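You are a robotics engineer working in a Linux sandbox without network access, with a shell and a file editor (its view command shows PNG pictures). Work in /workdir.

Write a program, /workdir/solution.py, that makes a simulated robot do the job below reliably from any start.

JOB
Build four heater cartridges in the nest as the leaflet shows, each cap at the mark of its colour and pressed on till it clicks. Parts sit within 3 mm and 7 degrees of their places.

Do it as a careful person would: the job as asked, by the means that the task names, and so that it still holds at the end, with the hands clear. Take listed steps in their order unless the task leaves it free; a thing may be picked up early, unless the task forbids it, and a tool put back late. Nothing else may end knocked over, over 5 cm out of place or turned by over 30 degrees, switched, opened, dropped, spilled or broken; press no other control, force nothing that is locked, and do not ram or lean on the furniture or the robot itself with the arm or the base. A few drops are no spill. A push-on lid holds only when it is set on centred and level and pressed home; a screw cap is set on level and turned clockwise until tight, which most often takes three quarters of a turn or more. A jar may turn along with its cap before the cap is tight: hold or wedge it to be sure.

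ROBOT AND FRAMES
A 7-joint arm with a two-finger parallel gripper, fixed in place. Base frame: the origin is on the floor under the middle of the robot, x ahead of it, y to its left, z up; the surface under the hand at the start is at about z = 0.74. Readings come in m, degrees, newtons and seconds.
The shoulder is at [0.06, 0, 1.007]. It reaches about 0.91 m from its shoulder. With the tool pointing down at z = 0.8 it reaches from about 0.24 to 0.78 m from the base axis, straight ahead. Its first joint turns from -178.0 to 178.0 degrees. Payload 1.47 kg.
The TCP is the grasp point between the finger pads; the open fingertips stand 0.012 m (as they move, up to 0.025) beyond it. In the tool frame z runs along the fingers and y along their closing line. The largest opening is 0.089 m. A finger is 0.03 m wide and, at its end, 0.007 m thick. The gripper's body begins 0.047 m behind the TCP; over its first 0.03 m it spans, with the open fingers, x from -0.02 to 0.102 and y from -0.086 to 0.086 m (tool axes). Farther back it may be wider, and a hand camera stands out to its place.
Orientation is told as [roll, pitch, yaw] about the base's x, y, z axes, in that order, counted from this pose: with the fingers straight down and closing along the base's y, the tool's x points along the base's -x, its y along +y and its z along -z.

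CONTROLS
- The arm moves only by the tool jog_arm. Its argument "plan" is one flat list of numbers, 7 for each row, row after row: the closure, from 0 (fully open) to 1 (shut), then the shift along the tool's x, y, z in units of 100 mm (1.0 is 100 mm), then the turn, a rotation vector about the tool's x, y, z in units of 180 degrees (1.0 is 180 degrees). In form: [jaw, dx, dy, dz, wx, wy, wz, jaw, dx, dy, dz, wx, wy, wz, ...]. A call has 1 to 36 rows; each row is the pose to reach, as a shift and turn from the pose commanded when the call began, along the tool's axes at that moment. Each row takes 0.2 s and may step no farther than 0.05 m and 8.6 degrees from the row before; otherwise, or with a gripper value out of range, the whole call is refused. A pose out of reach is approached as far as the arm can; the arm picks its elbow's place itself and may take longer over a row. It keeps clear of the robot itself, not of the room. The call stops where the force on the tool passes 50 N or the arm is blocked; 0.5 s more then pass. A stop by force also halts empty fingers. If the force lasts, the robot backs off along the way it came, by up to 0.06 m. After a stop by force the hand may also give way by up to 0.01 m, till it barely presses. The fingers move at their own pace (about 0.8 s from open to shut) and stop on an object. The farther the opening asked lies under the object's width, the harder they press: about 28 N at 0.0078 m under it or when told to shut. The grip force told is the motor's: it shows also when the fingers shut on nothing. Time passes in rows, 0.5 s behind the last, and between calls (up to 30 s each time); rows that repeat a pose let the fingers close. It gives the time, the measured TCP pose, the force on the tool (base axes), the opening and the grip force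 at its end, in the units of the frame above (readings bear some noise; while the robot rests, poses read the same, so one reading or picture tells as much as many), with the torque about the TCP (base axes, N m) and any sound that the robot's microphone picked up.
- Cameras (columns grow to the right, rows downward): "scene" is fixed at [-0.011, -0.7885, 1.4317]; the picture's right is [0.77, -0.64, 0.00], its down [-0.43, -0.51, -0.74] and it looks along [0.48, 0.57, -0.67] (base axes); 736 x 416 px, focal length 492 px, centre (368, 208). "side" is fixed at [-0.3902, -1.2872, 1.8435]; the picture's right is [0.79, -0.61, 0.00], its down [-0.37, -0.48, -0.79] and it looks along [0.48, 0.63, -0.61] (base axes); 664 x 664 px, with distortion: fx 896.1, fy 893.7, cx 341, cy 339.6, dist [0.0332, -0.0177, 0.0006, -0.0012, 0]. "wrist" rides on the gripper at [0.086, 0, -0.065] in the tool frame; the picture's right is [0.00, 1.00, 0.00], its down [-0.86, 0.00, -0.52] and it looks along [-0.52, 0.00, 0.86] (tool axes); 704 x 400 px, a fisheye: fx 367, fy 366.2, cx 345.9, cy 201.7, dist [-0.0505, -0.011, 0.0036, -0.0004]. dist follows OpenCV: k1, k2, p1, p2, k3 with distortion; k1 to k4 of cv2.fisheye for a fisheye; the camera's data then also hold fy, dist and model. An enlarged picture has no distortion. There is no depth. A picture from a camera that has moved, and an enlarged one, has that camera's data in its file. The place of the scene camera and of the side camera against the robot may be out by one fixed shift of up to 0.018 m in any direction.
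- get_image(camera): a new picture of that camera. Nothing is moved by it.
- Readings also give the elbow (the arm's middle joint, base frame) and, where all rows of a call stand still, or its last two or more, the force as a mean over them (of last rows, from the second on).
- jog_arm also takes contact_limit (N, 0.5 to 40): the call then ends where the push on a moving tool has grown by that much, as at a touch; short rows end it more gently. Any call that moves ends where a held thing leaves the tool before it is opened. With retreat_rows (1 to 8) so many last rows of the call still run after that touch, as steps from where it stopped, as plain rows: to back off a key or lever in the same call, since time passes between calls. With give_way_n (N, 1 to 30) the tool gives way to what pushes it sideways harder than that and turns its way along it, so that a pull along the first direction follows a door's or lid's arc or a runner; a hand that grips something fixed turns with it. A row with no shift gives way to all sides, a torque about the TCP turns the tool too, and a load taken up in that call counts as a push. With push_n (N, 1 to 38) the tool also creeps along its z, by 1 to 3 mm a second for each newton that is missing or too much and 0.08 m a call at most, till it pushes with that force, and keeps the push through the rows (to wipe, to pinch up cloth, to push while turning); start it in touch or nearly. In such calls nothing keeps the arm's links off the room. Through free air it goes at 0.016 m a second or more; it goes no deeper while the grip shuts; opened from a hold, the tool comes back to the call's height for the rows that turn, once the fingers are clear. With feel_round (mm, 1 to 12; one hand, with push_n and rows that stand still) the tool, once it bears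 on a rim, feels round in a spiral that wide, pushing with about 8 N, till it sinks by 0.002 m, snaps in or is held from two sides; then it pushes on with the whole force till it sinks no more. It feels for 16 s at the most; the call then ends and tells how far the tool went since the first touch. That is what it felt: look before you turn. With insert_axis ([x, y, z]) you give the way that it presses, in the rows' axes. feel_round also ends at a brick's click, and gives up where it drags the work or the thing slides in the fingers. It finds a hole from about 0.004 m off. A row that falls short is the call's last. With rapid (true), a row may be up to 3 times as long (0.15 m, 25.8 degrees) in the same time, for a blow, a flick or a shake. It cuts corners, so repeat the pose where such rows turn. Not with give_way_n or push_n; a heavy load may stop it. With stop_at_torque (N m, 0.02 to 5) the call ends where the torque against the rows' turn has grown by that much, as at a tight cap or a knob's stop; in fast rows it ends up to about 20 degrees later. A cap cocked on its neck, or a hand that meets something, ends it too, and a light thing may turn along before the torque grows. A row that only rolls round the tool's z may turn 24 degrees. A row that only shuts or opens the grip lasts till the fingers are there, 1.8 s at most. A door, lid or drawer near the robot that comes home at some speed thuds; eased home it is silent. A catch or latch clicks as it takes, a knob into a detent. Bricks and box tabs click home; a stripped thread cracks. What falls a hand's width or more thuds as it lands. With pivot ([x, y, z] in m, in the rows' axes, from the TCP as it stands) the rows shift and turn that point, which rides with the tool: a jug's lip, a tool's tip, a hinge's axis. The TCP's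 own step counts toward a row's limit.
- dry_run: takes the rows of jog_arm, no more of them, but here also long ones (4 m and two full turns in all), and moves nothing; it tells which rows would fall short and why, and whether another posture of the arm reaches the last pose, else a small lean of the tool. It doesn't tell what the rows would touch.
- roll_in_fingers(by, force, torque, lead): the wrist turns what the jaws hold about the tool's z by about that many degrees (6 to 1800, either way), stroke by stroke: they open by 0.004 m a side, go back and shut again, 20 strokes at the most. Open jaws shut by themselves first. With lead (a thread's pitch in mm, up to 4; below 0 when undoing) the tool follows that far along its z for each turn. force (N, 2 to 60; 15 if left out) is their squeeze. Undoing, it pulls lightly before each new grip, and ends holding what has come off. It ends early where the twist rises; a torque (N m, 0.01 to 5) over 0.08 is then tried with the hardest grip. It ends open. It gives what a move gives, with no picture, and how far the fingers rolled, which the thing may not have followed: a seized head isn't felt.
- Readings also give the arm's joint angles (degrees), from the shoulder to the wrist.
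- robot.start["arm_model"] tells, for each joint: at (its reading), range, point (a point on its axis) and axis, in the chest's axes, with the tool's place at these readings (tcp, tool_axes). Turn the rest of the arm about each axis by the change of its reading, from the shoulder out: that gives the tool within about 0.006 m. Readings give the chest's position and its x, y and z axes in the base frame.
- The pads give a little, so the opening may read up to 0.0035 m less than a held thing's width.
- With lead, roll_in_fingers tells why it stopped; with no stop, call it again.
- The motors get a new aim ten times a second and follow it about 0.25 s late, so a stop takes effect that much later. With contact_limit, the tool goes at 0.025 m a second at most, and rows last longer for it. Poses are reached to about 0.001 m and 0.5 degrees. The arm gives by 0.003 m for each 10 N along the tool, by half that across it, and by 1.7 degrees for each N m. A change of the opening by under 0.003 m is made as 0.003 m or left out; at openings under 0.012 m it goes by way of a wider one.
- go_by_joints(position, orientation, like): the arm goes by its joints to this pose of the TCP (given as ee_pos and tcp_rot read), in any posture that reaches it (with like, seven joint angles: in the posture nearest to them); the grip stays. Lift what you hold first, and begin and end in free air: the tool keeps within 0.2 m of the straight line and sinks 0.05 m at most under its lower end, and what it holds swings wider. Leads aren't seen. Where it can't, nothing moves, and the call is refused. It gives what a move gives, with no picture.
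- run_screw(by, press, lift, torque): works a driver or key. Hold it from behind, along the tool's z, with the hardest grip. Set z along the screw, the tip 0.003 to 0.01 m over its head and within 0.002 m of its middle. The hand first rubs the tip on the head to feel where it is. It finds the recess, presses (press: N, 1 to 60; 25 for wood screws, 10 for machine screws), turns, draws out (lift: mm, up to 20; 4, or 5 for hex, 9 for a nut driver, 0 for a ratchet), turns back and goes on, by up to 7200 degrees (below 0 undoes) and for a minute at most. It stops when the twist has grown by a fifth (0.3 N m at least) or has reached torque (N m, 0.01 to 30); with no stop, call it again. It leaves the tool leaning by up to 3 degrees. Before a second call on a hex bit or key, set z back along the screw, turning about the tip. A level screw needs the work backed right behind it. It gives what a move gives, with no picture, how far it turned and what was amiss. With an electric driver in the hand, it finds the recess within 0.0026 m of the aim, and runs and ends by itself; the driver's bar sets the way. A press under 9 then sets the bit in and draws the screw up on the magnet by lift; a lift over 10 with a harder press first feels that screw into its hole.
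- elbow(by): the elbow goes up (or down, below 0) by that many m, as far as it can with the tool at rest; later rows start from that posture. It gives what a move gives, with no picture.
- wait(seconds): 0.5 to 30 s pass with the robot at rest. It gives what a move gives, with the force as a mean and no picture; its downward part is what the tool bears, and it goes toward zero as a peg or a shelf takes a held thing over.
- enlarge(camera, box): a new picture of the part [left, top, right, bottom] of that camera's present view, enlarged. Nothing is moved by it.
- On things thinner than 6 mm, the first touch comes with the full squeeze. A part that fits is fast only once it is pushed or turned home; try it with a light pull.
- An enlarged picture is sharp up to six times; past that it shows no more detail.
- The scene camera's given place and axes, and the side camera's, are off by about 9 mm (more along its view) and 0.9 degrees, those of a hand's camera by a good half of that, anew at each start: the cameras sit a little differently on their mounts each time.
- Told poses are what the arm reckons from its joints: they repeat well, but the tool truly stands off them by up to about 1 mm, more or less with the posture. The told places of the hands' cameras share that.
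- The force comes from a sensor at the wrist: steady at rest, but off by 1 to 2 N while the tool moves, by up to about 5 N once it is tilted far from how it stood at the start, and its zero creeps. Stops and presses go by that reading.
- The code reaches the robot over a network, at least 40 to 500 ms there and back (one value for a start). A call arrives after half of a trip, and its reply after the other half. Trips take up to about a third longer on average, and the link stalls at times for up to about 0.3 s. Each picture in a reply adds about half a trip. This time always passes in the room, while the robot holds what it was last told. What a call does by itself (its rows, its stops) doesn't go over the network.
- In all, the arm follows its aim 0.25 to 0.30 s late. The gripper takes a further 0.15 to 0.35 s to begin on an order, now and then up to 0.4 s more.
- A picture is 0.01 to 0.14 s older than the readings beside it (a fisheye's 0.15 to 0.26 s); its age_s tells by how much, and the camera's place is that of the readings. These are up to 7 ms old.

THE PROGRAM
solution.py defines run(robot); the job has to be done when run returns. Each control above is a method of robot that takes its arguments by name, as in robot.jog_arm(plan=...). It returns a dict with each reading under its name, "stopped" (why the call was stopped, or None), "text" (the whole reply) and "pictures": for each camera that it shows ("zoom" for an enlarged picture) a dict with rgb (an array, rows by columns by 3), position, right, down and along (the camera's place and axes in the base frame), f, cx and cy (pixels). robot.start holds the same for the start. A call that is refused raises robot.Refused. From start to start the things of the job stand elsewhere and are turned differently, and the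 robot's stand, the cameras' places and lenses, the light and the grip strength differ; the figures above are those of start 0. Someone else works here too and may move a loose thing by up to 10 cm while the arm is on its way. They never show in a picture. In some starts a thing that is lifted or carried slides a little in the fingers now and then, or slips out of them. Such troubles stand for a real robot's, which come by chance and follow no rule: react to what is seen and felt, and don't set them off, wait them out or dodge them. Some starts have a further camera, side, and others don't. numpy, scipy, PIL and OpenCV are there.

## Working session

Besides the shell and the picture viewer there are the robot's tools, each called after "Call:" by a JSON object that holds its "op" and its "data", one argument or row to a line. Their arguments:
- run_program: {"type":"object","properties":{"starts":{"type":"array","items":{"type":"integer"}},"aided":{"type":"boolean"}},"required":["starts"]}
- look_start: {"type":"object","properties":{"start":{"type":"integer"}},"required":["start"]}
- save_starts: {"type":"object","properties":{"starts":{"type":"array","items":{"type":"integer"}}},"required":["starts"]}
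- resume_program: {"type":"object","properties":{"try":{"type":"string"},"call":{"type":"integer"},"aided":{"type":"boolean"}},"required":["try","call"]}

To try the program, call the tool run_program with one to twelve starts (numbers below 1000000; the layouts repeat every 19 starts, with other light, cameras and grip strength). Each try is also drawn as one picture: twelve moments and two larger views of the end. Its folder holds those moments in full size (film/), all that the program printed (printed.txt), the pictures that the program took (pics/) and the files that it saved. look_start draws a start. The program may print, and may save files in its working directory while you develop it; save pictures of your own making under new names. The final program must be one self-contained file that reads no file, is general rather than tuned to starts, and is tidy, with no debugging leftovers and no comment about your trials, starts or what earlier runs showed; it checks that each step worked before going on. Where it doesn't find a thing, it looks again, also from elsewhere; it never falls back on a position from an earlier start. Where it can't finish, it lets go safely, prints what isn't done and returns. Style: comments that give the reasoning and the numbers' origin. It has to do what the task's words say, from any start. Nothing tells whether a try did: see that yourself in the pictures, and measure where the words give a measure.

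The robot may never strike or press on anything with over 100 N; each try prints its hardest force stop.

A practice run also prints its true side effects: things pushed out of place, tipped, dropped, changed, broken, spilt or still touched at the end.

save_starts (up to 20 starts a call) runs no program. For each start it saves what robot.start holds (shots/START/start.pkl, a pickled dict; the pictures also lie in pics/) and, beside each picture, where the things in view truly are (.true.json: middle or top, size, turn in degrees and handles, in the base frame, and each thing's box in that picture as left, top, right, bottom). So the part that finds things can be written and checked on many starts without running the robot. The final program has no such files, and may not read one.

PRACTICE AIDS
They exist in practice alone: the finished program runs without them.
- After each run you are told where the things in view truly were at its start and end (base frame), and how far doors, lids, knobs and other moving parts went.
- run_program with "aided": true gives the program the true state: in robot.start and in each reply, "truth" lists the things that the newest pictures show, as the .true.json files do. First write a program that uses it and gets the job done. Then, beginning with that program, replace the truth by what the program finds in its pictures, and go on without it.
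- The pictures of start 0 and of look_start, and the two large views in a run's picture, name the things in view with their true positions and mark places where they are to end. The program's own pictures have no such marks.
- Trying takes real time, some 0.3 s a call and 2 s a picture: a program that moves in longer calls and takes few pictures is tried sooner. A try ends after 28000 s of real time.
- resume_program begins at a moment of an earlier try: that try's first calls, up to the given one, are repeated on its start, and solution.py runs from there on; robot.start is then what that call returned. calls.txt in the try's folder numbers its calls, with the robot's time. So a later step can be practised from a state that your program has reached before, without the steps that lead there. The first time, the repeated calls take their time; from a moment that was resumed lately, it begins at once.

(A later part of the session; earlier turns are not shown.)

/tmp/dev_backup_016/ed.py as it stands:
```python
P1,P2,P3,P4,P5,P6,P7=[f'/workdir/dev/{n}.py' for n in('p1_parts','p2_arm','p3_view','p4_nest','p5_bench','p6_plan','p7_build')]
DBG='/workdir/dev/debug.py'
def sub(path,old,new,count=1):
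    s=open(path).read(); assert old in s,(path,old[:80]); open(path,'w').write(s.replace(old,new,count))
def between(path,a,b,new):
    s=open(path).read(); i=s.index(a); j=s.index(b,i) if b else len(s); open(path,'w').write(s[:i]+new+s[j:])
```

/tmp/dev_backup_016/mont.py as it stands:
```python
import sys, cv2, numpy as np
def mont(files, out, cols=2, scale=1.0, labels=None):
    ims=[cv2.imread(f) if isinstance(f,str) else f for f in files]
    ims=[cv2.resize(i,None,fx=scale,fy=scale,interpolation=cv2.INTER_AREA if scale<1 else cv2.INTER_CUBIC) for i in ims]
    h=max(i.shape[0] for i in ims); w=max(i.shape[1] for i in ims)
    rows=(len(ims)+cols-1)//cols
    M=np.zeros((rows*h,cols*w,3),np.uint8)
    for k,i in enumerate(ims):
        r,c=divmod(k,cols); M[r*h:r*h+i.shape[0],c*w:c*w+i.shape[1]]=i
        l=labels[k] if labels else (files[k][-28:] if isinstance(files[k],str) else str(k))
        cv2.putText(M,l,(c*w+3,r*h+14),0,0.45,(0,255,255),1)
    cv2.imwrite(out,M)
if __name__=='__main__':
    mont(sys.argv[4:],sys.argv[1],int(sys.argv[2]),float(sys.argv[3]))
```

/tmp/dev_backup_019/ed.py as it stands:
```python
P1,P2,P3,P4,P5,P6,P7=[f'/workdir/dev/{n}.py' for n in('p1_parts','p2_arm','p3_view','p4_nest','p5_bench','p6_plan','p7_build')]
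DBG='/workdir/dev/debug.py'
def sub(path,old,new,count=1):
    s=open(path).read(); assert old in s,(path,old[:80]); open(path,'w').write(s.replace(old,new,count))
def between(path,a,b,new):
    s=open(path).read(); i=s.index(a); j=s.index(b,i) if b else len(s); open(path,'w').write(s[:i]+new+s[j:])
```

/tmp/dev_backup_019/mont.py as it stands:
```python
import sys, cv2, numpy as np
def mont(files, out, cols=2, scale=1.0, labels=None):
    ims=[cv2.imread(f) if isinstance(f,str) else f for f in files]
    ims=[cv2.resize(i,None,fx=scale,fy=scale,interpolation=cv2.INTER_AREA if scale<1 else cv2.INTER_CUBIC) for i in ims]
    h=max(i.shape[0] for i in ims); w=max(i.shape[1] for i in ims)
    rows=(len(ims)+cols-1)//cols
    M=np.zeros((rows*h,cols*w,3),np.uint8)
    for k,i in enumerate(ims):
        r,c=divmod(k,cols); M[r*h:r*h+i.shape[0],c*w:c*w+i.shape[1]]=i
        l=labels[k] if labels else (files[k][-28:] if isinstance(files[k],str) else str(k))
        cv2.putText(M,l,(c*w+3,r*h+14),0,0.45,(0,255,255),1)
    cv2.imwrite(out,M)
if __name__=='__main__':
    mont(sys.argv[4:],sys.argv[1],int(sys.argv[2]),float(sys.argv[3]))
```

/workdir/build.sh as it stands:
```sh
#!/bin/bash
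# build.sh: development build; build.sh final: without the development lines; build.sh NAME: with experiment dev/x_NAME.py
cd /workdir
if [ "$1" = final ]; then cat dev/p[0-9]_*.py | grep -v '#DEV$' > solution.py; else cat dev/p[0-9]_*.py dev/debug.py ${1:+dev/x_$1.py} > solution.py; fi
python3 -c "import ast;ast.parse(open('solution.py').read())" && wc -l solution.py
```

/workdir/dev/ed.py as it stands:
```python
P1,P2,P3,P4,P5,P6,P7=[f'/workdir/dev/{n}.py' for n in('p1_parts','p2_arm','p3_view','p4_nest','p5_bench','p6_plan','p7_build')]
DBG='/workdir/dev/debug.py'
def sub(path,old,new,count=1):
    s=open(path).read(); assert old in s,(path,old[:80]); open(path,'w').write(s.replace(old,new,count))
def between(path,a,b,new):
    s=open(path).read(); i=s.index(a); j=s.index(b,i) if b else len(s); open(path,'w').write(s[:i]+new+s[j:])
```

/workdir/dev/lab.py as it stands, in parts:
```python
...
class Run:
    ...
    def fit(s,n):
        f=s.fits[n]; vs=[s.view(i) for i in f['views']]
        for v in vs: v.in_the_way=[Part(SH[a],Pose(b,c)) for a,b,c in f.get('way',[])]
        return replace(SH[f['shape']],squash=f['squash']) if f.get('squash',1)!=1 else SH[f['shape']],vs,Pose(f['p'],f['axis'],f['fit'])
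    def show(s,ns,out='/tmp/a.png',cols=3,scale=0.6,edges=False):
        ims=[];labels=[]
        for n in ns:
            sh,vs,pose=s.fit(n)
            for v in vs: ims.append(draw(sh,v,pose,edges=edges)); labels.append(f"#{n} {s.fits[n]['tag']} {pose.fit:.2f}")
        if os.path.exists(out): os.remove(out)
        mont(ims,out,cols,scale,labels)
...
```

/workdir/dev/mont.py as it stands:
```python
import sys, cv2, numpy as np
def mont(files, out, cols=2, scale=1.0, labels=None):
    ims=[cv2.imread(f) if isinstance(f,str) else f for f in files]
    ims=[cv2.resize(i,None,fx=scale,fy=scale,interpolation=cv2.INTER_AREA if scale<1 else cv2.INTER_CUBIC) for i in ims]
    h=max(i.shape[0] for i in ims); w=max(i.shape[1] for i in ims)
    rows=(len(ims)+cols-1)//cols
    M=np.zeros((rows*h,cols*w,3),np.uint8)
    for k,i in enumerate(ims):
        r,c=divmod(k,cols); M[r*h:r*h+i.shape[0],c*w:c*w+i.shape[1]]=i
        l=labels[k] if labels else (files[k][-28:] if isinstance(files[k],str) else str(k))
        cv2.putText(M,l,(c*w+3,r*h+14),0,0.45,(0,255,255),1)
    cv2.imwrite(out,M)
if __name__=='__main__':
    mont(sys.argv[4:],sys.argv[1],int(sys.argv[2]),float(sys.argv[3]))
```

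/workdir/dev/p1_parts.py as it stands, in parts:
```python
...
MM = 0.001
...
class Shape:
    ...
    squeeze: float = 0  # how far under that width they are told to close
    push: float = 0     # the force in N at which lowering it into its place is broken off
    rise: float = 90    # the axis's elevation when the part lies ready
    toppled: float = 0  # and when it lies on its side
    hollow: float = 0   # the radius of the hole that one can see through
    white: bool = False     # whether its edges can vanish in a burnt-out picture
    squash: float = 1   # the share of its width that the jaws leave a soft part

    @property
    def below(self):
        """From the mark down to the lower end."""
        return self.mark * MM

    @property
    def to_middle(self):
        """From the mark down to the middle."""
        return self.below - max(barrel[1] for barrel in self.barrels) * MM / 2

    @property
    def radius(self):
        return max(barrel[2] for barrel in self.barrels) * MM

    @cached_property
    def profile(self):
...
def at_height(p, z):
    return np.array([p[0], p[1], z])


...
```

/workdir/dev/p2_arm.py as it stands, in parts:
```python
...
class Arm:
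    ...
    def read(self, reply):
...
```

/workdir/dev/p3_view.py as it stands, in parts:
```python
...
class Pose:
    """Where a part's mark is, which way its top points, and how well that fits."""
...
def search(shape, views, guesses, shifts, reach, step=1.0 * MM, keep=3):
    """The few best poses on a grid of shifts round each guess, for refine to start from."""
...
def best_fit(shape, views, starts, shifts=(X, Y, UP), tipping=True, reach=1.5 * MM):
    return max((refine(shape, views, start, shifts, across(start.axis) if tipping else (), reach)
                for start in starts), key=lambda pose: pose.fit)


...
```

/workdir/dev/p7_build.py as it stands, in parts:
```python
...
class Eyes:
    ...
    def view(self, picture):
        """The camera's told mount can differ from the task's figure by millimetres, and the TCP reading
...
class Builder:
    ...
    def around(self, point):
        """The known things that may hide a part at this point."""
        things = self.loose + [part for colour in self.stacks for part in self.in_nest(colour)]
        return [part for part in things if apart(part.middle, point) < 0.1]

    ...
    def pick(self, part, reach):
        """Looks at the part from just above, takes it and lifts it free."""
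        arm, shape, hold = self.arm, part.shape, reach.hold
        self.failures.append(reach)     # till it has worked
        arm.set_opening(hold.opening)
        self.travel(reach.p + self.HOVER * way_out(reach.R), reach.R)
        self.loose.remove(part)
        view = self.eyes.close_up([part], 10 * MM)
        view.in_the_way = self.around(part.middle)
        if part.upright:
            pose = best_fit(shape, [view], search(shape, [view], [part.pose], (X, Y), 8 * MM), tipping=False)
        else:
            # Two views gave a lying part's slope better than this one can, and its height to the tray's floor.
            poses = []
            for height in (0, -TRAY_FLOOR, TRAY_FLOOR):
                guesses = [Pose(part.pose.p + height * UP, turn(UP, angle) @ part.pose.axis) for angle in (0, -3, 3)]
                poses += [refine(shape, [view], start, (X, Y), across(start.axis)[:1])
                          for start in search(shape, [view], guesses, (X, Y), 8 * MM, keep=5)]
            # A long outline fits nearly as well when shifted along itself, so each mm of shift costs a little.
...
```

View /tmp/a.png

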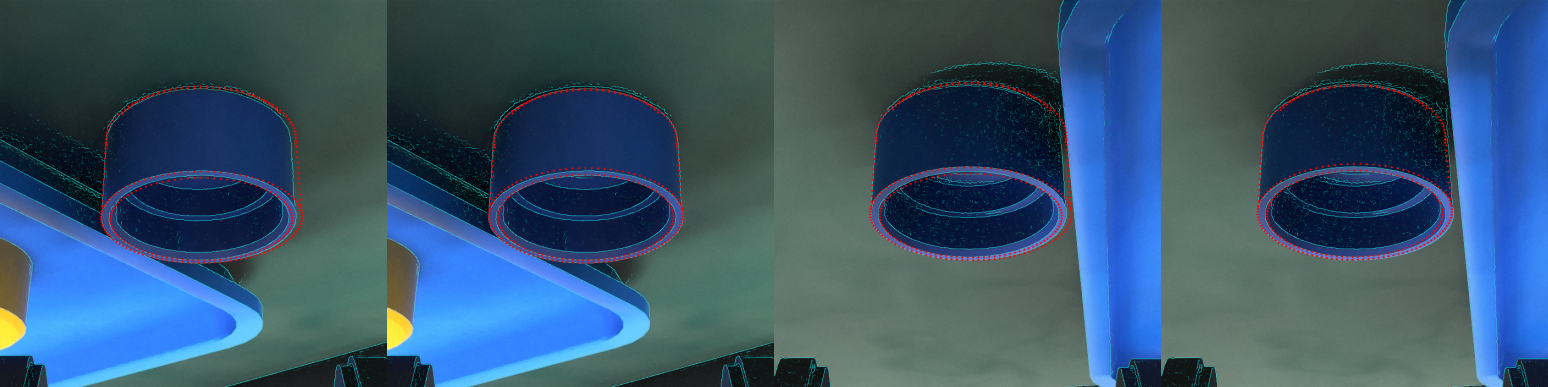

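```bash
cd /workdir && cat > /tmp/w3.py <<'E'
exec(open('/tmp/w2.py').read().split("r=Run(")[0])
r=Run('029_start61'); ims=[]
for a,n in ((189,190),(193,194)):
    sh,vs,pose=r.fit(n); s2,v2,pp=r.fit(a)
    for z in (0.7385,0.740,0.7425,0.744):
        g=Pose(at_height(pp.p,z),pp.axis)
        q=best_fit(sh,vs,search(sh,vs,[g],(X,Y),8*MM),tipping=False); print(n,z,q.p,round(q.fit,2))
E
python3 /tmp/w3.py; cat /tmp/stock.txt | tail -n +12
```

```text
190 0.7385 [0.5328 0.2573 0.7407] 0.83
190 0.74 [0.5328 0.2573 0.7407] 0.83
190 0.7425 [0.5328 0.2573 0.7407] 0.83
190 0.744 [0.5328 0.2573 0.7407] 0.83
194 0.7385 [0.5351 0.2572 0.7411] 0.84
194 0.74 [0.5351 0.2572 0.7411] 0.84
194 0.7425 [0.5351 0.2572 0.7411] 0.84
194 0.744 [0.5351 0.2572 0.741 ] 0.84
015_start3 20 ['un0.57', 'un0.54', 'un0.52', 'un0.48'] [] 16s
015_start8 20 ['un0.60', 'un0.60', 'un0.56', 'un0.55'] [] 15s
```

```bash
cd /workdir && python3 - <<'E'
exec(open('dev/ed.py').read())
sub(P7,'''        view.in_the_way = self.around(part.middle)
        if part.upright:
''','''        view.in_the_way = self.around(part.middle)
        if part.plumb:
''')
sub(P5,'''    @property
    def upright(self):
        return self.pose.axis[2] > 0.99
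''','''    @property
    def plumb(self):
        return abs(self.pose.axis[2]) > 0.99

    @property
    def upright(self):
        return self.plumb and self.pose.axis[2] > 0
''')
E
sleep 150; cat /tmp/stock.txt | tail -n +14; ./build.sh drops
```

```text
016_start12 20 ['un0.59', 'un0.58', 'un0.58', 'un0.56'] [] 16s
016_start13 20 ['un0.55', 'un0.54', 'un0.53', 'un0.45'] [] 16s
016_start16 20 ['un0.58', 'un0.55', 'un0.53', 'un0.52'] [] 19s
016_start9 20 ['un0.59', 'un0.54', 'un0.53', 'un0.52'] [] 21s
2039 solution.py
```

```bash
cd /workdir && while pgrep -f stock_eval >/dev/null; do sleep 5; done; tail -n +18 /tmp/stock.txt
```

```text
Still running in the background as job /tmp/bash_jobs.1000/46808805ac1b (pid 2796).
```

```bash
cd /workdir && tail -n +18 /tmp/stock.txt; ps aux | grep -c "[s]tock_eval.py"; ps aux | grep "[s]tock_eval" | cut -c1-150
```

```text
018_start9 5 ['ca0.70X', 'ca0.64X', 'wi0.60X', 'co0.82X', 'co0.37X', 'un0.53X', 'un0.52', 'un0.51X', 'un0.46X', 'sh0.60X', 'sh0.59X', 'sh0.41X', 'sh0.37X', 'sh0.35X', 'sh0.32X', 'wi0.60X', 'wi0.53X', 'wi0.52X', 'wi0.41X', 'wi0.41X', 'wi0.37X', 'un0.53X', 'un0.52X', 'un0.46X', 'un0.45X', 'un0.37X', 'un0.36X', 'co0.82X', 'co0.71X', 'co0.47X', 'co0.40X', 'co0.35X', 'co0.33X', 'ca0.70X', 'ca0.64X', 'ca0.44X', 'ca0.39X', 'ca0.36X', 'ca0.30X'] [('wick', array([0.338, 0.41 , 0.766]))] 192s
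019_start10 20 ['un0.52', 'un0.49', 'un0.48', 'un0.40X', 'un0.45'] [] 85s
019_start12 20 ['un0.57', 'un0.57', 'un0.56', 'un0.56'] [] 21s
019_start13 20 ['un0.55', 'un0.54', 'un0.53', 'un0.38'] [] 22s
019_start14 20 ['un0.66', 'un0.57', 'un0.53', 'un0.52'] [] 23s
019_start9 20 ['un0.57', 'un0.56', 'un0.55', 'un0.48'] [] 18s
020_start47 20 ['un0.57', 'un0.55', 'un0.53', 'un0.49'] [] 12s
020_start48 20 ['un0.55', 'un0.51', 'un0.49', 'un0.45'] [] 77s
020_start50 20 ['un0.56', 'un0.56', 'un0.53', 'un0.53'] [] 20s
020_start51 20 ['un0.58', 'un0.54', 'un0.54', 'un0.51'] [] 20s
020_start52 20 ['un0.64', 'un0.59', 'un0.57', 'un0.53'] [] 21s
020_start54 20 ['un0.60', 'un0.59', 'un0.58', 'un0.58'] [] 21s
021_start0 20 ['un0.53', 'un0.53', 'un0.49', 'un0.49'] [] 21s
021_start12 20 ['un0.60', 'un0.58', 'un0.57', 'un0.57'] [] 20s
021_start2 20 ['un0.58', 'un0.56', 'un0.55', 'un0.54'] [] 21s
021_start5 20 ['un0.60', 'un0.55', 'un0.53', 'un0.53'] [] 22s
022_start1 20 ['un0.56', 'un0.54', 'un0.51', 'un0.50'] [] 20s
022_start13 20 ['un0.62', 'un0.57', 'un0.54', 'un0.51'] [] 21s
022_start3 20 ['un0.55', 'un0.55', 'un0.54', 'un0.49'] [] 22s
1
```

```bash
kill -- -$(cat /tmp/bash_jobs.1000/46808805ac1b/pid) 2>/dev/null; sleep 25; tail -n 2 /tmp/stock.txt | cut -c1-200; ps aux | grep "[s]tock_eval.py" | wc -l; cd /workdir
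```

```text
022_start3 20 ['un0.55', 'un0.55', 'un0.54', 'un0.49'] [] 22s
022_start7 20 ['un0.58', 'un0.56', 'un0.49', 'un0.48'] [] 22s
0
```

Call:
{"op": "run_program", "data": {
  "starts": [14,4,9,16],
  "aided": true
}}

```text
start 14: the program ran to its end; ended at 2773 s after 1749 calls; force stops 0; side effects: none; picture: runs/030_start14/film.png
truly, at the start (base frame, m): large shell middle [0.176, 0.576, 0.775], turned -51.0 degrees; large wick middle [0.116, 0.527, 0.766], turned -51.0 degrees; large unit middle [0.366, 0.171, 0.75], turned -1.0 degrees; brass contact middle [0.491, 0.072, 0.75], turned -49.0 degrees; large shell middle [0.212, 0.535, 0.775], turned -51.0 degrees; large wick middle [0.147, 0.483, 0.766], turned -51.0 degrees; large unit middle [0.412, 0.051, 0.755], turned -50.0 degrees; brass contact middle [0.522, 0.027, 0.75], turned -49.0 degrees; large shell middle [0.241, 0.489, 0.775], turned -51.0 degrees; large wick middle [0.18, 0.44, 0.766], turned -51.0 degrees; large unit middle [0.772, 0.166, 0.75], turned 140.0 degrees; brass contact middle [0.561, -0.01, 0.75], turned -49.0 degrees; large shell middle [0.28, 0.451, 0.775], turned -51.0 degrees; large wick middle [0.219, 0.402, 0.766], turned -51.0 degrees; large unit middle [0.745, 0.286, 0.75], turned -157.0 degrees; brass contact middle [0.597, -0.05, 0.75], turned -49.0 degrees
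truly, at the end (base frame, m): large shell middle [0.461, 0.307, 0.777], turned -93.0 degrees; large wick middle [0.379, 0.389, 0.77], turned -91.0 degrees; large unit middle [0.421, 0.349, 0.792], turned -82.0 degrees; brass contact middle [0.42, 0.349, 0.817], turned -143.0 degrees; large shell middle [0.379, 0.389, 0.777], turned 165.0 degrees; large wick middle [0.421, 0.349, 0.77], turned -38.0 degrees; large unit middle [0.502, 0.267, 0.792], turned 127.0 degrees; brass contact middle [0.461, 0.307, 0.817], turned -8.0 degrees; large shell middle [0.42, 0.348, 0.777], turned -82.0 degrees; large wick middle [0.461, 0.307, 0.77], turned -151.0 degrees; large unit middle [0.533, 0.396, 0.75], turned -134.0 degrees; brass contact middle [0.502, 0.266, 0.817], turned -18.0 degrees; large shell middle [0.502, 0.266, 0.777], turned -80.0 degrees; large wick middle [0.502, 0.267, 0.77], turned -91.0 degrees; large unit middle [0.461, 0.307, 0.792], turned 132.0 degrees; brass contact middle [0.597, -0.05, 0.75], turned -49.0 degrees
18 yellow contact: the contact is not in the fingers; looking again
Not done: the red cartridge lacks its unit, contact, cap. [2522s cpu 616s 566 MB]

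start 4: the program ran to its end; ended at 2226 s after 1198 calls; force stops 0; side effects: none; picture: runs/030_start4/film.png
truly, at the start (base frame, m): large shell middle [0.196, 0.724, 0.775], turned -27.0 degrees; large wick middle [0.162, 0.656, 0.766], turned -27.0 degrees; large unit middle [0.834, 0.306, 0.75], turned 97.0 degrees; brass contact middle [0.532, 0.165, 0.75], turned -50.0 degrees; large shell middle [0.246, 0.703, 0.775], turned -27.0 degrees; large wick middle [0.208, 0.628, 0.766], turned -27.0 degrees; large unit middle [0.852, 0.254, 0.75], turned 55.0 degrees; brass contact middle [0.56, 0.118, 0.75], turned -50.0 degrees; large shell middle [0.291, 0.673, 0.775], turned -27.0 degrees; large wick middle [0.256, 0.602, 0.766], turned -27.0 degrees; large unit middle [0.653, 0.373, 0.75], turned 82.0 degrees; brass contact middle [0.599, 0.08, 0.75], turned -50.0 degrees; large shell middle [0.342, 0.654, 0.775], turned -27.0 degrees; large wick middle [0.307, 0.584, 0.766], turned -27.0 degrees; large unit middle [0.571, 0.473, 0.75], turned 19.0 degrees; brass contact middle [0.634, 0.039, 0.75], turned -50.0 degrees
truly, at the end (base frame, m): large shell middle [0.414, 0.495, 0.777], turned -52.0 degrees; large wick middle [0.414, 0.496, 0.77], turned -61.0 degrees; large unit middle [0.455, 0.455, 0.792], turned 134.0 degrees; brass contact middle [0.455, 0.455, 0.817], turned -21.0 degrees; large shell middle [0.455, 0.454, 0.777], turned -43.0 degrees; large wick middle [0.496, 0.413, 0.77], turned -64.0 degrees; large unit middle [0.537, 0.373, 0.792], turned 97.0 degrees; brass contact middle [0.414, 0.495, 0.817], turned 23.0 degrees; large shell middle [0.537, 0.373, 0.777], turned -57.0 degrees; large wick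 middle [0.455, 0.455, 0.77], turned -117.0 degrees; large unit middle [0.414, 0.495, 0.792], turned 129.0 degrees; brass contact middle [0.537, 0.373, 0.817], turned -48.0 degrees; large shell middle [0.497, 0.413, 0.777], turned -58.0 degrees; large wick middle [0.537, 0.373, 0.77], turned -60.0 degrees; large unit middle [0.497, 0.413, 0.792], turned 130.0 degrees; brass contact middle [0.496, 0.413, 0.817], turned -10.0 degrees
8 blue cap: the cap is not in the fingers; looking again
All four cartridges are built. [1745s cpu 238s 518 MB]

start 9: the program ran to its end; ended at 3526 s after 1960 calls; force stops 0; side effects: none; picture: runs/030_start9/film.png
truly, at the start (base frame, m): large shell middle [0.255, 0.524, 0.775], turned -40.0 degrees; large wick middle [0.206, 0.465, 0.766], turned -40.0 degrees; large unit middle [0.616, 0.391, 0.75], turned -126.0 degrees; brass contact middle [0.608, 0.018, 0.75], turned -42.0 degrees; large shell middle [0.299, 0.491, 0.775], turned -40.0 degrees; large wick middle [0.245, 0.427, 0.766], turned -40.0 degrees; large unit middle [0.854, 0.193, 0.75], turned 53.0 degrees; brass contact middle [0.644, -0.024, 0.75], turned -42.0 degrees; large shell middle [0.336, 0.451, 0.775], turned -40.0 degrees; large wick middle [0.285, 0.391, 0.766], turned -40.0 degrees; large unit middle [0.54, 0.113, 0.75], turned -83.0 degrees; brass contact middle [0.687, -0.056, 0.75], turned -42.0 degrees; large shell middle [0.381, 0.421, 0.775], turned -40.0 degrees; large wick middle [0.331, 0.361, 0.766], turned -40.0 degrees; large unit middle [0.681, 0.293, 0.75], turned 18.0 degrees; brass contact middle [0.728, -0.092, 0.75], turned -42.0 degrees
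truly, at the end (base frame, m): large shell middle [0.485, 0.354, 0.777], turned -68.0 degrees; large wick middle [0.485, 0.353, 0.77], turned -108.0 degrees; large unit middle [0.485, 0.354, 0.792], turned -100.0 degrees; brass contact middle [0.567, 0.272, 0.817], turned -10.0 degrees; large shell middle [0.526, 0.313, 0.777], turned -70.0 degrees; large wick middle [0.567, 0.272, 0.77], turned -77.0 degrees; large unit middle [0.567, 0.272, 0.792], turned -160.0 degrees; brass contact middle [0.485, 0.353, 0.817], turned -15.0 degrees; large shell middle [0.608, 0.231, 0.777], turned -81.0 degrees; large wick middle [0.609, 0.231, 0.77], turned -91.0 degrees; large unit middle [0.608, 0.231, 0.792], turned -95.0 degrees; brass contact middle [0.526, 0.313, 0.817], turned 0.0 degrees; large shell middle [0.567, 0.272, 0.777], turned -59.0 degrees; large wick middle [0.526, 0.313, 0.77], turned 13.0 degrees; large unit middle [0.526, 0.313, 0.792], turned -1.0 degrees; brass contact middle [0.608, 0.231, 0.817], turned -12.0 degrees
14 red cap: given up, as none is to be seen
Not done: the red cartridge lacks its cap. [3466s cpu 1045s 650 MB]

start 16: the program ran to its end; ended at 3134 s after 1868 calls; force stops 2, the hardest at 50 N; side effects: none; picture: runs/030_start16/film.png
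truly, at the start (base frame, m): large shell middle [0.205, 0.595, 0.775], turned -16.0 degrees; large wick middle [0.184, 0.521, 0.766], turned -16.0 degrees; large unit middle [0.555, 0.364, 0.75], turned -158.0 degrees; brass contact middle [0.595, 0.063, 0.75], turned -41.0 degrees; large shell middle [0.258, 0.583, 0.775], turned -16.0 degrees; large wick middle [0.235, 0.503, 0.766], turned -16.0 degrees; large unit middle [0.51, 0.165, 0.75], turned 122.0 degrees; brass contact middle [0.631, 0.023, 0.75], turned -41.0 degrees; large shell middle [0.308, 0.562, 0.775], turned -16.0 degrees; large wick middle [0.287, 0.486, 0.766], turned -16.0 degrees; large unit middle [0.824, 0.273, 0.75], turned -86.0 degrees; brass contact middle [0.675, -0.009, 0.75], turned -41.0 degrees; large shell middle [0.362, 0.553, 0.775], turned -16.0 degrees; large wick middle [0.341, 0.478, 0.766], turned -16.0 degrees; large unit middle [0.67, 0.298, 0.75], turned -159.0 degrees; brass contact middle [0.717, -0.043, 0.75], turned -41.0 degrees
truly, at the end (base frame, m): large shell middle [0.425, 0.211, 0.771], turned -70.0 degrees; large wick middle [0.533, 0.306, 0.77], turned -48.0 degrees; large unit middle [0.564, 0.366, 0.75], turned -152.0 degrees; brass contact middle [0.491, 0.348, 0.817], turned -10.0 degrees; large shell middle [0.491, 0.348, 0.777], turned -81.0 degrees; large wick middle [0.425, 0.211, 0.764], turned 85.0 degrees; large unit middle [0.491, 0.348, 0.792], turned 41.0 degrees; brass contact middle [0.532, 0.307, 0.817], turned -10.0 degrees; large shell middle [0.572, 0.266, 0.777], turned -55.0 degrees; large wick middle [0.49, 0.348, 0.77], turned -32.0 degrees; large unit middle [0.532, 0.307, 0.792], turned 13.0 degrees; brass contact middle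 [0.675, -0.009, 0.75], turned -41.0 degrees; large shell middle [0.532, 0.307, 0.777], turned -46.0 degrees; large wick middle [0.573, 0.266, 0.77], turned -47.0 degrees; large unit middle [0.573, 0.266, 0.792], turned -28.0 degrees; brass contact middle [0.573, 0.266, 0.817], turned -9.0 degrees
21 yellow cap: there is no room or reach to get at the cap; looking again
Not done: the red cartridge lacks its wick, unit, contact, cap. [2883s cpu 797s 644 MB]
```

```bash
cd /workdir && for s in 14 9 16; do echo "=== $s"; grep -n -E "DROPPED|looking again|given up|rake|STOP|while putting|on the way" runs/030_start$s/log.txt | cut -c1-175; done
```

```text
=== 14
33:DROPPED shell 0.4 [0.348 0.412 0.898]
34:yellow shell: the shell is not in the fingers; looking again
41:yellow shell: the shell is no longer where it was seen; looking again
48:yellow shell: the shell is no longer where it was seen; looking again
55:yellow shell: the shell is no longer where it was seen; looking again
110:    STOP 855.3 stopped in row 3: the held thing left the tool; the commanded pose is now the measured one
111:    STOP 857.1 stopped in row 3: the held thing left the tool; the commanded pose is now the measured one
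113:DROPPED wick 0.64 [0.43  0.323 0.91 ]
114:green wick: the wick is not in the fingers; looking again
121:    STOP 965.6 stopped in row 3: the held thing left the tool; the commanded pose is now the measured one
122:    STOP 967.5 stopped in row 3: the held thing left the tool; the commanded pose is now the measured one
127:    STOP 1009.1 stopped in row 3: the held thing left the tool; the commanded pose is now the measured one
128:    STOP 1010.7 stopped in row 3: the held thing left the tool; the commanded pose is now the measured one
129:    STOP 1012.3 stopped in row 3: the held thing left the tool; the commanded pose is now the measured one
138:    STOP 1051.4 stopped in row 3: the held thing left the tool; the commanded pose is now the measured one
139:    STOP 1053.4 stopped in row 3: the held thing left the tool; the commanded pose is now the measured one
141:DROPPED wick 0.72 [0.422 0.347 0.904]
142:yellow wick: the wick is not in the fingers; looking again
149:    STOP 1163.0 stopped in row 3: the held thing left the tool; the commanded pose is now the measured one
150:    STOP 1164.2 stopped in row 3: the held thing left the tool; the commanded pose is now the measured one
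156:    STOP 1208.0 stopped in row 2: the held thing left the tool; the commanded pose is now the measured one
157:yellow wick: the wick is not in the fingers; looking again
216:DROPPED unit 0.78 [0.389 0.383 0.939]
217:red unit: the unit is not in the fingers; looking again
224:red unit: the fingers met something short of the unit; looking again
231:red unit: the fingers met something short of the unit; looking again
238:red unit: the fingers met something short of the unit; looking again
243:rake unit at [0.5218 0.4075 0.7529] [-0.67  0.71  0.21] way [-0.5  -0.87  0.  ] cost 11.5 lean 45 facing 60 depth 34
258:red unit: the fingers met something short of the unit; looking again
265:red unit: the fingers met something short of the unit; looking again
272:red unit: the fingers met something short of the unit; looking again
277:rake unit at [0.5217 0.4073 0.753 ] [-0.67  0.71  0.21] way [-0.94 -0.34  0.  ] cost 17.6 lean 45 facing 30 depth 34
292:red unit: the fingers met something short of the unit; looking again
293:red unit: given up, as it is not in after 10 attempts
314:DROPPED contact 0.75 [0.414 0.365 0.91 ]
315:yellow contact: the contact is not in the fingers; looking again
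=== 9
64:yellow wick: the wick is no longer where it was seen; looking again
72:DROPPED wick 0.99 [0.525 0.315 0.91 ]
73:yellow wick: the wick is not in the fingers; looking again
89:DROPPED wick 1 [0.485 0.355 0.9  ]
90:red wick: the wick is not in the fingers; looking again
107:    STOP 709.4 the held thing left the tool; the commanded pose is now the measured one
108:blue unit: the unit is not in the fingers; looking again
117:DROPPED unit 0.79 [0.673 0.232 0.932]
118:blue unit: the unit is not in the fingers; looking again
147:blue unit: the fingers met something short of the unit; looking again
175:blue unit: the fingers met something short of the unit; looking again
242:DROPPED contact 0.36 [0.598 0.152 0.901]
243:green contact: the contact is not in the fingers; looking again
260:DROPPED contact 0.73 [0.537 0.291 0.91 ]
261:yellow contact: the contact is not in the fingers; looking again
284:rake contact at [0.6197 0.0802 0.7562] [0. 0. 1.] way [-0.17 -0.98  0.  ] cost 1.3 lean 25 facing 90 depth 19
342:DROPPED cap 0.52 [0.553 0.257 0.897]
343:yellow cap: the cap is not in the fingers; looking again
353:    STOP 2452.8 the held thing left the tool; the commanded pose is now the measured one
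354:yellow cap: the cap is not in the fingers; looking again
389:DROPPED cap 0.81 [0.482 0.36  0.91 ]
391:red cap: the cap is not in the fingers; looking again
458:red cap: given up, as none is to be seen
=== 16
33:DROPPED shell 1 [0.492 0.347 0.923]
34:yellow shell: the shell is not in the fingers; looking again
87:DROPPED wick 0.15 [0.292 0.456 0.888]
88:green wick: the wick is not in the fingers; looking again
109:yellow wick: the wick is not in the fingers; looking again
125:DROPPED wick 1 [0.45  0.388 0.894]
126:red wick: the wick is not in the fingers; looking again
165:red wick: the wick does not go in; looking again
166:    STOP 1085.9 stopped in row 3: the force on the tool passed its limit at 50 N (the readings are from after the stop); the commanded pose is now the measured one
167:while putting a part down: the arm was stopped on its way: stopped in row 3: the force on the tool passed its limit at 50 N (the readings are from after the stop); the com
168:while putting a part down: the wick is not in the fingers
175:red wick: the wick is no longer where it was seen; looking again
182:red wick: the wick is no longer where it was seen; looking again
187:rake wick at [0.4248 0.2094 0.7845] [-0.06 -0.01  1.  ] way [0.5  0.87 0.  ] cost -1.3 lean 25 facing 60 depth 53
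188:    STOP 1342.0 stopped in row 2: the force on the tool passed its limit at 50 N (the readings are from after the stop); the commanded pose is now the measured one
189:red wick: the arm was stopped on its way: stopped in row 2: the force on the tool passed its limit at 50 N (the readings are from after the stop); the commanded pose is no
196:red wick: the wick is no longer where it was seen; looking again
203:red wick: the wick is no longer where it was seen; looking again
210:red wick: the wick is no longer where it was seen; looking again
215:rake wick at [0.4248 0.2097 0.7838] [0. 0. 1.] way [-0.5   0.87  0.  ] cost -1.1 lean 25 facing 120 depth 52
216:red wick: the arm did not get to where it was sent; looking again
217:red wick: given up, as it is not in after 10 attempts
276:DROPPED cap 0.64 [0.577 0.259 0.902]
277:blue cap: the cap is not in the fingers; looking again
285:blue cap: the fingers met something short of the cap; looking again
293:blue cap: the fingers met something short of the cap; looking again
346:DROPPED cap 0.78 [0.478 0.37  0.886]
347:yellow cap: the cap is not in the fingers; looking again
358:rake cap at [0.4766 0.3302 0.7614] [ 0.7   0.7  -0.12] way [-0.77 -0.64  0.  ] cost 8.6 lean 25 facing -30 depth 43
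372:yellow cap: the cap did not come along with the fingers; looking again
379:yellow cap: there is no room or reach to get at the cap; looking again
387:yellow cap: there is no room or reach to get at the cap; looking again
```

```bash
cd /workdir && sed -n 28,60p runs/030_start14/log.txt | cut -c1-170; echo ...; sed -n 214,260p runs/030_start14/log.txt | cut -c1-170
```

```text
    open? 66 198
shell yellow: at [0.2112 0.5363 0.8058] [0. 0. 1.] fit 0.75 tilt -0 [0. 0. 7.] cost 0.0 
  #17 t205 pick shell fit 0.91 p [0.2111 0.5359 0.8056] off-vertical 0.0 
    open? 80 208
    grip 28.8 27.7 f [0.21 0.21 0.19]
DROPPED shell 0.4 [0.348 0.412 0.898]
yellow shell: the shell is not in the fingers; looking again
  #18 t224 seated shell fit 0.23 p [0.4153 0.3443 0.8084] off-vertical 0.0 off [-3.4 -4.6  0.7]
  #19 t224 seated shell fit 0.26 p [0.4203 0.3505 0.8346] off-vertical 0.0 off [ 1.6  1.5 26.9]
  #20 t303 inspect shell fit 0.68 p [0.2699 0.4624 0.7697] off-vertical 90.6 
stock shell:0.68,0.73 wick:0.71,0.74,0.73,0.69 unit:0.64,0.55,0.65,0.52 contact:0.64,0.66,0.63,0.61 cap:0.76,0.77,0.74,0.73 55s nest [0.4392 0.3285 0.7698] err [ 8.5 -0.2
shell yellow: at [0.2699 0.4624 0.7697] [-0.95  0.3  -0.01] fit 0.68 tilt 80 [ 9.  0. 14.] cost 0.7 lay 3.1
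  #21 t328 pick shell fit 0.41 p [0.264  0.4637 0.7657] off-vertical 90.6 
yellow shell: the shell is no longer where it was seen; looking again
  #22 t334 seated shell fit 0.25 p [0.4156 0.3455 0.8117] off-vertical 0.0 off [-3.1 -3.4  4. ]
  #23 t334 seated shell fit 0.25 p [0.4204 0.3508 0.8366] off-vertical 0.0 off [ 1.7  1.8 28.8]
  #24 t409 inspect shell fit 0.71 p [0.2697 0.4621 0.7695] off-vertical 90.8 
stock shell:0.71,0.73 wick:0.73,0.71,0.74,0.69 unit:0.64,0.55,0.65,0.52 contact:0.63,0.66,0.64,0.61 cap:0.77,0.76,0.74,0.73 52s nest [0.4392 0.3285 0.7698] err [ 8.5 -0.2
shell yellow: at [0.2697 0.4621 0.7695] [-0.95  0.3  -0.01] fit 0.71 tilt 80 [31.  0. 13.] cost 0.8 lay 3.5
  #25 t430 pick shell fit 0.36 p [0.2629 0.4639 0.7695] off-vertical 90.8 
yellow shell: the shell is no longer where it was seen; looking again
  #26 t436 seated shell fit 0.25 p [0.4161 0.3453 0.8123] off-vertical 0.0 off [-2.6 -3.6  4.6]
  #27 t436 seated shell fit 0.25 p [0.421  0.3503 0.8399] off-vertical 0.0 off [ 2.3  1.4 32.2]
  #28 t508 inspect shell fit 0.68 p [0.3287 0.4435 0.7703] off-vertical 90.2 
stock shell:0.68,0.73 wick:0.73,0.74,0.71,0.69 unit:0.64,0.55,0.65,0.52 contact:0.64,0.66,0.63,0.61 cap:0.77,0.76,0.74,0.73 37s nest [0.4392 0.3285 0.7698] err [ 8.5 -0.2
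shell yellow: at [0.3287 0.4435 0.7703] [ 0.95 -0.3  -0.  ] fit 0.68 tilt -50 [-15.   0.  10.] cost 1.4 lay 0.9
  #29 t527 pick shell fit 0.38 p [0.327  0.4451 0.7703] off-vertical 90.2 
yellow shell: the shell is no longer where it was seen; looking again
  #30 t534 seated shell fit 0.27 p [0.415  0.3453 0.8105] off-vertical 0.0 off [-3.7 -3.7  2.7]
  #31 t534 seated shell fit 0.25 p [0.4196 0.351  0.8354] off-vertical 0.0 off [ 0.9  2.  27.6]
  #32 t606 inspect shell fit 0.70 p [0.2696 0.4624 0.7699] off-vertical 90.4 
stock shell:0.70,0.73 wick:0.73,0.74,0.71,0.69 unit:0.64,0.55,0.65,0.52 contact:0.66,0.64,0.63,0.61 cap:0.77,0.76,0.74,0.73 35s nest [0.4392 0.3285 0.7698] err [ 8.5 -0.2
shell yellow: at [0.2398 0.4896 0.8058] [0. 0. 1.] fit 0.73 tilt -0 [0. 0. 7.] cost 0.0 
...
  #108 t1546 pick unit fit 0.83 p [0.785  0.1684 0.7527] off-vertical 78.6 
    grip 24.5 27.1 f [ 0.97 -0.28 -0.77]
DROPPED unit 0.78 [0.389 0.383 0.939]
red unit: the unit is not in the fingers; looking again
  #109 t1566 seated unit fit 0.55 p [0.3816 0.3933 0.8137] off-vertical 0.0 off [3.9 3.4 7.4]
  #110 t1566 seated unit fit 0.54 p [0.3814 0.3933 0.8141] off-vertical 0.0 off [3.7 3.4 7.7]
  #111 t1628 inspect unit fit 0.57 p [0.5218 0.4074 0.7529] off-vertical 77.7 
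stock shell: wick: unit:0.57 contact:0.66,0.64,0.63,0.61 cap:0.77,0.76,0.74,0.73 26s nest [0.4392 0.3285 0.7698] err [ 8.5 -0.2 -1.3 -0.8 -6.5 -0. ] mount [ 86.3  -0.  -6
unit red: at [0.5218 0.4074 0.7529] [-0.67  0.71  0.21] fit 0.57 tilt -0 [ 0.  0. 32.] cost 3.0 lay 0.9
  #112 t1637 pick unit fit 0.60 p [0.522  0.407  0.7529] off-vertical 77.7 
red unit: the fingers met something short of the unit; looking again
  #113 t1647 seated unit fit 0.53 p [0.3817 0.3932 0.8139] off-vertical 0.0 off [4.  3.3 7.6]
  #114 t1647 seated unit fit 0.55 p [0.3815 0.393  0.8129] off-vertical 0.0 off [3.9 3.  6.5]
  #115 t1712 inspect unit fit 0.56 p [0.5219 0.4073 0.7529] off-vertical 77.7 
stock shell: wick: unit:0.56 contact:0.64,0.66,0.61,0.63 cap:0.77,0.76,0.74,0.73 26s nest [0.4392 0.3285 0.7698] err [ 8.5 -0.2 -1.3 -0.8 -6.5 -0. ] mount [ 86.3  -0.  -6
unit red: at [0.5219 0.4073 0.7529] [-0.67  0.71  0.21] fit 0.56 tilt -0 [ 0.  0. 32.] cost 5.0 lay 0.9
  #116 t1721 pick unit fit 0.53 p [0.5222 0.4067 0.7529] off-vertical 77.7 
red unit: the fingers met something short of the unit; looking again
  #117 t1731 seated unit fit 0.54 p [0.3814 0.3928 0.812 ] off-vertical 0.0 off [3.7 2.8 5.7]
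  #118 t1731 seated unit fit 0.53 p [0.3818 0.3933 0.814 ] off-vertical 0.0 off [4.1 3.3 7.6]
  #119 t1793 inspect unit fit 0.57 p [0.5221 0.4071 0.753 ] off-vertical 77.5 
stock shell: wick: unit:0.57 contact:0.64,0.66,0.61,0.63 cap:0.77,0.76,0.74,0.73 23s nest [0.4392 0.3285 0.7698] err [ 8.5 -0.2 -1.3 -0.8 -6.5 -0. ] mount [ 86.3  -0.  -6
unit red: at [0.5221 0.4071 0.753 ] [-0.67  0.71  0.22] fit 0.57 tilt -0 [ 0.  0. 32.] cost 7.0 lay 0.9
  #120 t1802 pick unit fit 0.54 p [0.5222 0.4069 0.753 ] off-vertical 77.6 
red unit: the fingers met something short of the unit; looking again
  #121 t1813 seated unit fit 0.53 p [0.3813 0.3934 0.8132] off-vertical 0.0 off [3.7 3.4 6.9]
  #122 t1813 seated unit fit 0.53 p [0.3811 0.3931 0.812 ] off-vertical 0.0 off [3.4 3.1 5.6]
  #123 t1873 inspect unit fit 0.56 p [0.5218 0.4075 0.7529] off-vertical 77.7 
stock shell: wick: unit:0.56 contact:0.63,0.66,0.64,0.61 cap:0.77,0.76,0.74,0.73 25s nest [0.4392 0.3285 0.7698] err [ 8.5 -0.2 -1.3 -0.8 -6.5 -0. ] mount [ 86.3  -0.  -6
rake unit at [0.5218 0.4075 0.7529] [-0.67  0.71  0.21] way [-0.5  -0.87  0.  ] cost 11.5 lean 45 facing 60 depth 34
    edge 32.0 f [ 0.4  0.2 -0.2]
    edge 30.4 f [0.4 0.6 0.4]
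    edge 30.6 f [1.9 2.6 2.4]
    edge 30.9 f [5.  6.7 2. ]
    edge 32.3 f [6.2 8.7 2.4]
    edge 34.1 f [ 9.1 12.7  3.9]
    edge 35.7 f [11.  15.2  6. ]
    edge 36.8 f [13.6 19.4  5.7]
    edge 38.1 f [15.  21.9  6.6]
    edge 39.8 f [16.6 24.6  7.1]
    edge 41.3 f [18.6 28.   8.1]
  #124 t1912 inspect unit fit 0.56 p [0.5218 0.4073 0.753 ] off-vertical 77.6 
unit red: at [0.5218 0.4073 0.753 ] [-0.67  0.71  0.21] fit 0.56 tilt -0 [ 0.  0. 32.] cost 11.0 lay 0.9
  #125 t1921 pick unit fit 0.53 p [0.522  0.4068 0.753 ] off-vertical 77.6 
red unit: the fingers met something short of the unit; looking again
  #126 t1932 seated unit fit 0.54 p [0.3814 0.3932 0.8131] off-vertical 0.0 off [3.8 3.3 6.8]
  #127 t1932 seated unit fit 0.54 p [0.381  0.393  0.8122] off-vertical 0.0 off [3.4 3.1 5.9]
```

```bash
cd /workdir && sed -n 122,190p runs/030_start16/log.txt | cut -c1-150
```

```text
wick red: at [0.2354 0.5016 0.7878] [0. 0. 1.] fit 0.65 tilt -0 [ 0.  0. 10.] cost 0.0 
  #64 t849 pick wick fit 0.84 p [0.2358 0.5014 0.7884] off-vertical 0.0 
    grip 19.5 4.4 f [0.28 0.22 0.93]
DROPPED wick 1 [0.45  0.388 0.894]
red wick: the wick is not in the fingers; looking again
  #65 t868 seated wick fit 0.10 p [0.4503 0.3889 0.791 ] off-vertical 0.0 off [ 0.3  1.  -0.8]
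  #66 t868 seated wick fit 0.55 p [0.4548 0.3925 0.825 ] off-vertical 0.0 off [ 4.8  4.6 33.1]
  #67 t943 inspect wick fit 0.65 p [0.4373 0.4945 0.7522] off-vertical 90.0 
stock shell: wick:0.65 unit:0.53,0.61,0.49,0.71 contact:0.64,0.61,0.63,0.60 cap:0.77,0.72,0.67,0.63 46s nest [0.5115 0.3264 0.7698] err [-1.2  3.4  1.
wick red: at [0.4373 0.4945 0.7522] [-0.75  0.67  0.  ] fit 0.65 tilt -50 [-13.   0.  15.] cost 1.8 lay 1.6
  #68 t964 pick wick fit 0.71 p [0.4373 0.4948 0.7522] off-vertical 90.0 
    grip 19.2 4.9 f [-0.34  0.17  0.61]
  #69 t990 inspect wick fit 0.85 p [0.3217 0.3404 0.7838] off-vertical 0.0 
wick red: at [0.3217 0.3404 0.7838] [0. 0. 1.] fit 0.85 tilt -0 [ 0.  0. 10.] cost 0.0 
  #70 t999 pick wick fit 0.87 p [0.3221 0.3403 0.7843] off-vertical 0.0 
    grip 19.2 5.9 f [0.45 0.15 0.94]
  #71 t1011 held wick fit 0.71 p [0.4503 0.3878 0.8648] off-vertical 0.4 hand [-0.1  0.1 10.5] 
  #72 t1011 target shell fit 0.79 p [0.45   0.3878 0.8078] off-vertical 0.0 
    lowered: short 24.0 aim-bore [-0.  -0.1] err [-0.4 -0.5] f [0.  0.4 0.3] False
  #73 t1018 held wick fit 0.66 p [0.4504 0.3875 0.865 ] off-vertical 0.8 hand [ 0.4  0.1 10. ] 
  #74 t1018 target shell fit 0.31 p [0.4501 0.3874 0.8078] off-vertical 0.0 
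    lowered: short 18.7 aim-bore [0. 0.] err [0.4 0. ] f [0.1 0.2 0. ] False
  #75 t1025 held wick fit 0.61 p [0.4489 0.388  0.863 ] off-vertical 1.7 hand [-1.8 -0.3 11. ] 
  #76 t1025 target shell fit 0.30 p [0.4506 0.3883 0.8078] off-vertical 0.0 
    lowered: short 16.9 aim-bore [-0.5 -0.5] err [0.4 0.3] f [0.  0.4 0. ] False
  #77 t1033 held wick fit 0.56 p [0.4486 0.3869 0.8662] off-vertical 0.2 hand [-1.9 -0.2  7.8] 
  #78 t1033 target shell fit 0.29 p [0.4506 0.388  0.8078] off-vertical 0.0 
    lowered: short 14.9 aim-bore [0.5 0.5] err [0.1 0.3] f [-0.3  0.   0.1] False
  #79 t1041 held wick fit 0.54 p [0.451  0.3872 0.865 ] off-vertical 1.8 hand [-1.6 -0.2  6.5] 
  #80 t1041 target shell fit 0.28 p [0.4514 0.3868 0.8078] off-vertical 0.0 
    lowered: short 12.9 aim-bore [ 0.5 -0.5] err [0.3 0.1] f [ 0.2  0.3 -0.1] False
  #81 t1049 held wick fit 0.52 p [0.452  0.3894 0.8679] off-vertical 0.4 hand [0.3 0.2 2.7] 
  #82 t1053 held wick fit 0.56 p [0.4475 0.3864 0.8624] off-vertical 0.2 hand [-2.5 -0.2  4.2] 
  #83 t1053 target shell fit 0.32 p [0.4496 0.3878 0.8078] off-vertical 0.0 
    lowered: short 10.8 aim-bore [-0.4  0.5] err [0.7 0.4] f [ 0.  -0.2 -0.1] False
  #84 t1060 held wick fit 0.49 p [0.4507 0.3883 0.8672] off-vertical 0.4 hand [ 0.1  0.2 -0.1] 
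  #85 t1064 held wick fit 0.51 p [0.4508 0.3878 0.864 ] off-vertical 0.5 hand [ 0.3  0.2 -0.1] 
  #86 t1064 target shell fit 0.32 p [0.4497 0.3873 0.8078] off-vertical 0.0 
    lowered: short 8.0 aim-bore [-1.1 -0.9] err [0.4 0.5] f [ 0.1 -0.2 -0.3] False
  #87 t1072 held wick fit 0.55 p [0.4508 0.3878 0.866 ] off-vertical 0.3 hand [ 0.5  0.2 -1.9] 
  #88 t1072 target shell fit 0.33 p [0.4507 0.3875 0.8078] off-vertical 0.0 
    lowered: short 5.5 aim-bore [1.1 0.9] err [1.1 0.2] f [ 0.   0.2 -0.1] False
  #89 t1080 held wick fit 0.49 p [0.449  0.3876 0.8657] off-vertical 0.3 hand [-0.   0.2 -3.3] 
red wick: the wick does not go in; looking again
    STOP 1085.9 stopped in row 3: the force on the tool passed its limit at 50 N (the readings are from after the stop); the commanded pose is now the
while putting a part down: the arm was stopped on its way: stopped in row 3: the force on the tool passed its limit at 50 N (the readings are from aft
while putting a part down: the wick is not in the fingers
  #90 t1094 seated wick fit 0.38 p [0.4528 0.3888 0.7889] off-vertical 0.0 off [ 2.7  0.9 -2.9]
  #91 t1094 seated wick fit 0.42 p [0.4532 0.3911 0.7941] off-vertical 0.0 off [3.1 3.2 2.3]
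  #92 t1157 inspect wick fit 0.52 p [0.4248 0.2097 0.7838] off-vertical 0.0 
stock shell: wick:0.52 unit:0.49,0.53,0.71,0.61 contact:0.64,0.63,0.61,0.60 cap:0.77,0.72,0.67,0.63 34s nest [0.5115 0.3264 0.7698] err [-1.2  3.4  1.
wick red: at [0.4248 0.2097 0.7838] [0. 0. 1.] fit 0.52 tilt -0 [ 0.  0. 10.] cost 0.0 
  #93 t1169 pick wick fit 0.29 p [0.4277 0.2082 0.7916] off-vertical 0.0 
red wick: the wick is no longer where it was seen; looking again
  #94 t1174 seated wick fit 0.36 p [0.4524 0.3903 0.7924] off-vertical 0.0 off [2.3 2.4 0.6]
  #95 t1174 seated wick fit 0.37 p [0.4541 0.391  0.7947] off-vertical 0.0 off [4.  3.1 2.9]
  #96 t1245 inspect wick fit 0.51 p [0.4249 0.2095 0.7845] off-vertical 3.6 
stock shell: wick:0.51 unit:0.53,0.49,0.61,0.71 contact:0.64,0.63,0.61,0.60 cap:0.77,0.72,0.67,0.63 39s nest [0.5115 0.3264 0.7698] err [-1.2  3.4  1.
wick red: at [0.4249 0.2095 0.7845] [ 0.06 -0.    1.  ] fit 0.51 tilt -0 [ 0.  0. 10.] cost 0.0 
  #97 t1257 pick wick fit 0.27 p [0.4311 0.216  0.7953] off-vertical 3.6 
red wick: the wick is no longer where it was seen; looking again
  #98 t1262 seated wick fit 0.37 p [0.4518 0.3902 0.7864] off-vertical 0.0 off [ 1.8  2.3 -5.4]
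  #99 t1262 seated wick fit 0.34 p [0.4543 0.3926 0.7945] off-vertical 0.0 off [4.2 4.7 2.7]
  #100 t1331 inspect wick fit 0.54 p [0.4248 0.2094 0.7845] off-vertical 3.3 
stock shell: wick:0.54 unit:0.61,0.49,0.53,0.71 contact:0.64,0.63,0.60,0.61 cap:0.77,0.72,0.67,0.63 39s nest [0.5115 0.3264 0.7698] err [-1.2  3.4  1.
rake wick at [0.4248 0.2094 0.7845] [-0.06 -0.01  1.  ] way [0.5  0.87 0.  ] cost -1.3 lean 25 facing 60 depth 53
    STOP 1342.0 stopped in row 2: the force on the tool passed its limit at 50 N (the readings are from after the stop); the commanded pose is now the
red wick: the arm was stopped on its way: stopped in row 2: the force on the tool passed its limit at 50 N (the readings are from after the stop); the
  #101 t1347 seated wick fit 0.39 p [0.4523 0.3894 0.7891] off-vertical 0.0 off [ 2.3  1.5 -2.7]
```

```bash
cd /workdir && python3 - <<'E'
exec(open('dev/lab.py').read())
r=Run('030_start16'); r.show([71,73,75,84,89,93],cols=3,scale=0.62)
r=Run('030_start14'); r.show([20,21,29,111,112,116],out='/tmp/b.png',cols=4,scale=0.55)
E
```

```text
(no output)
```

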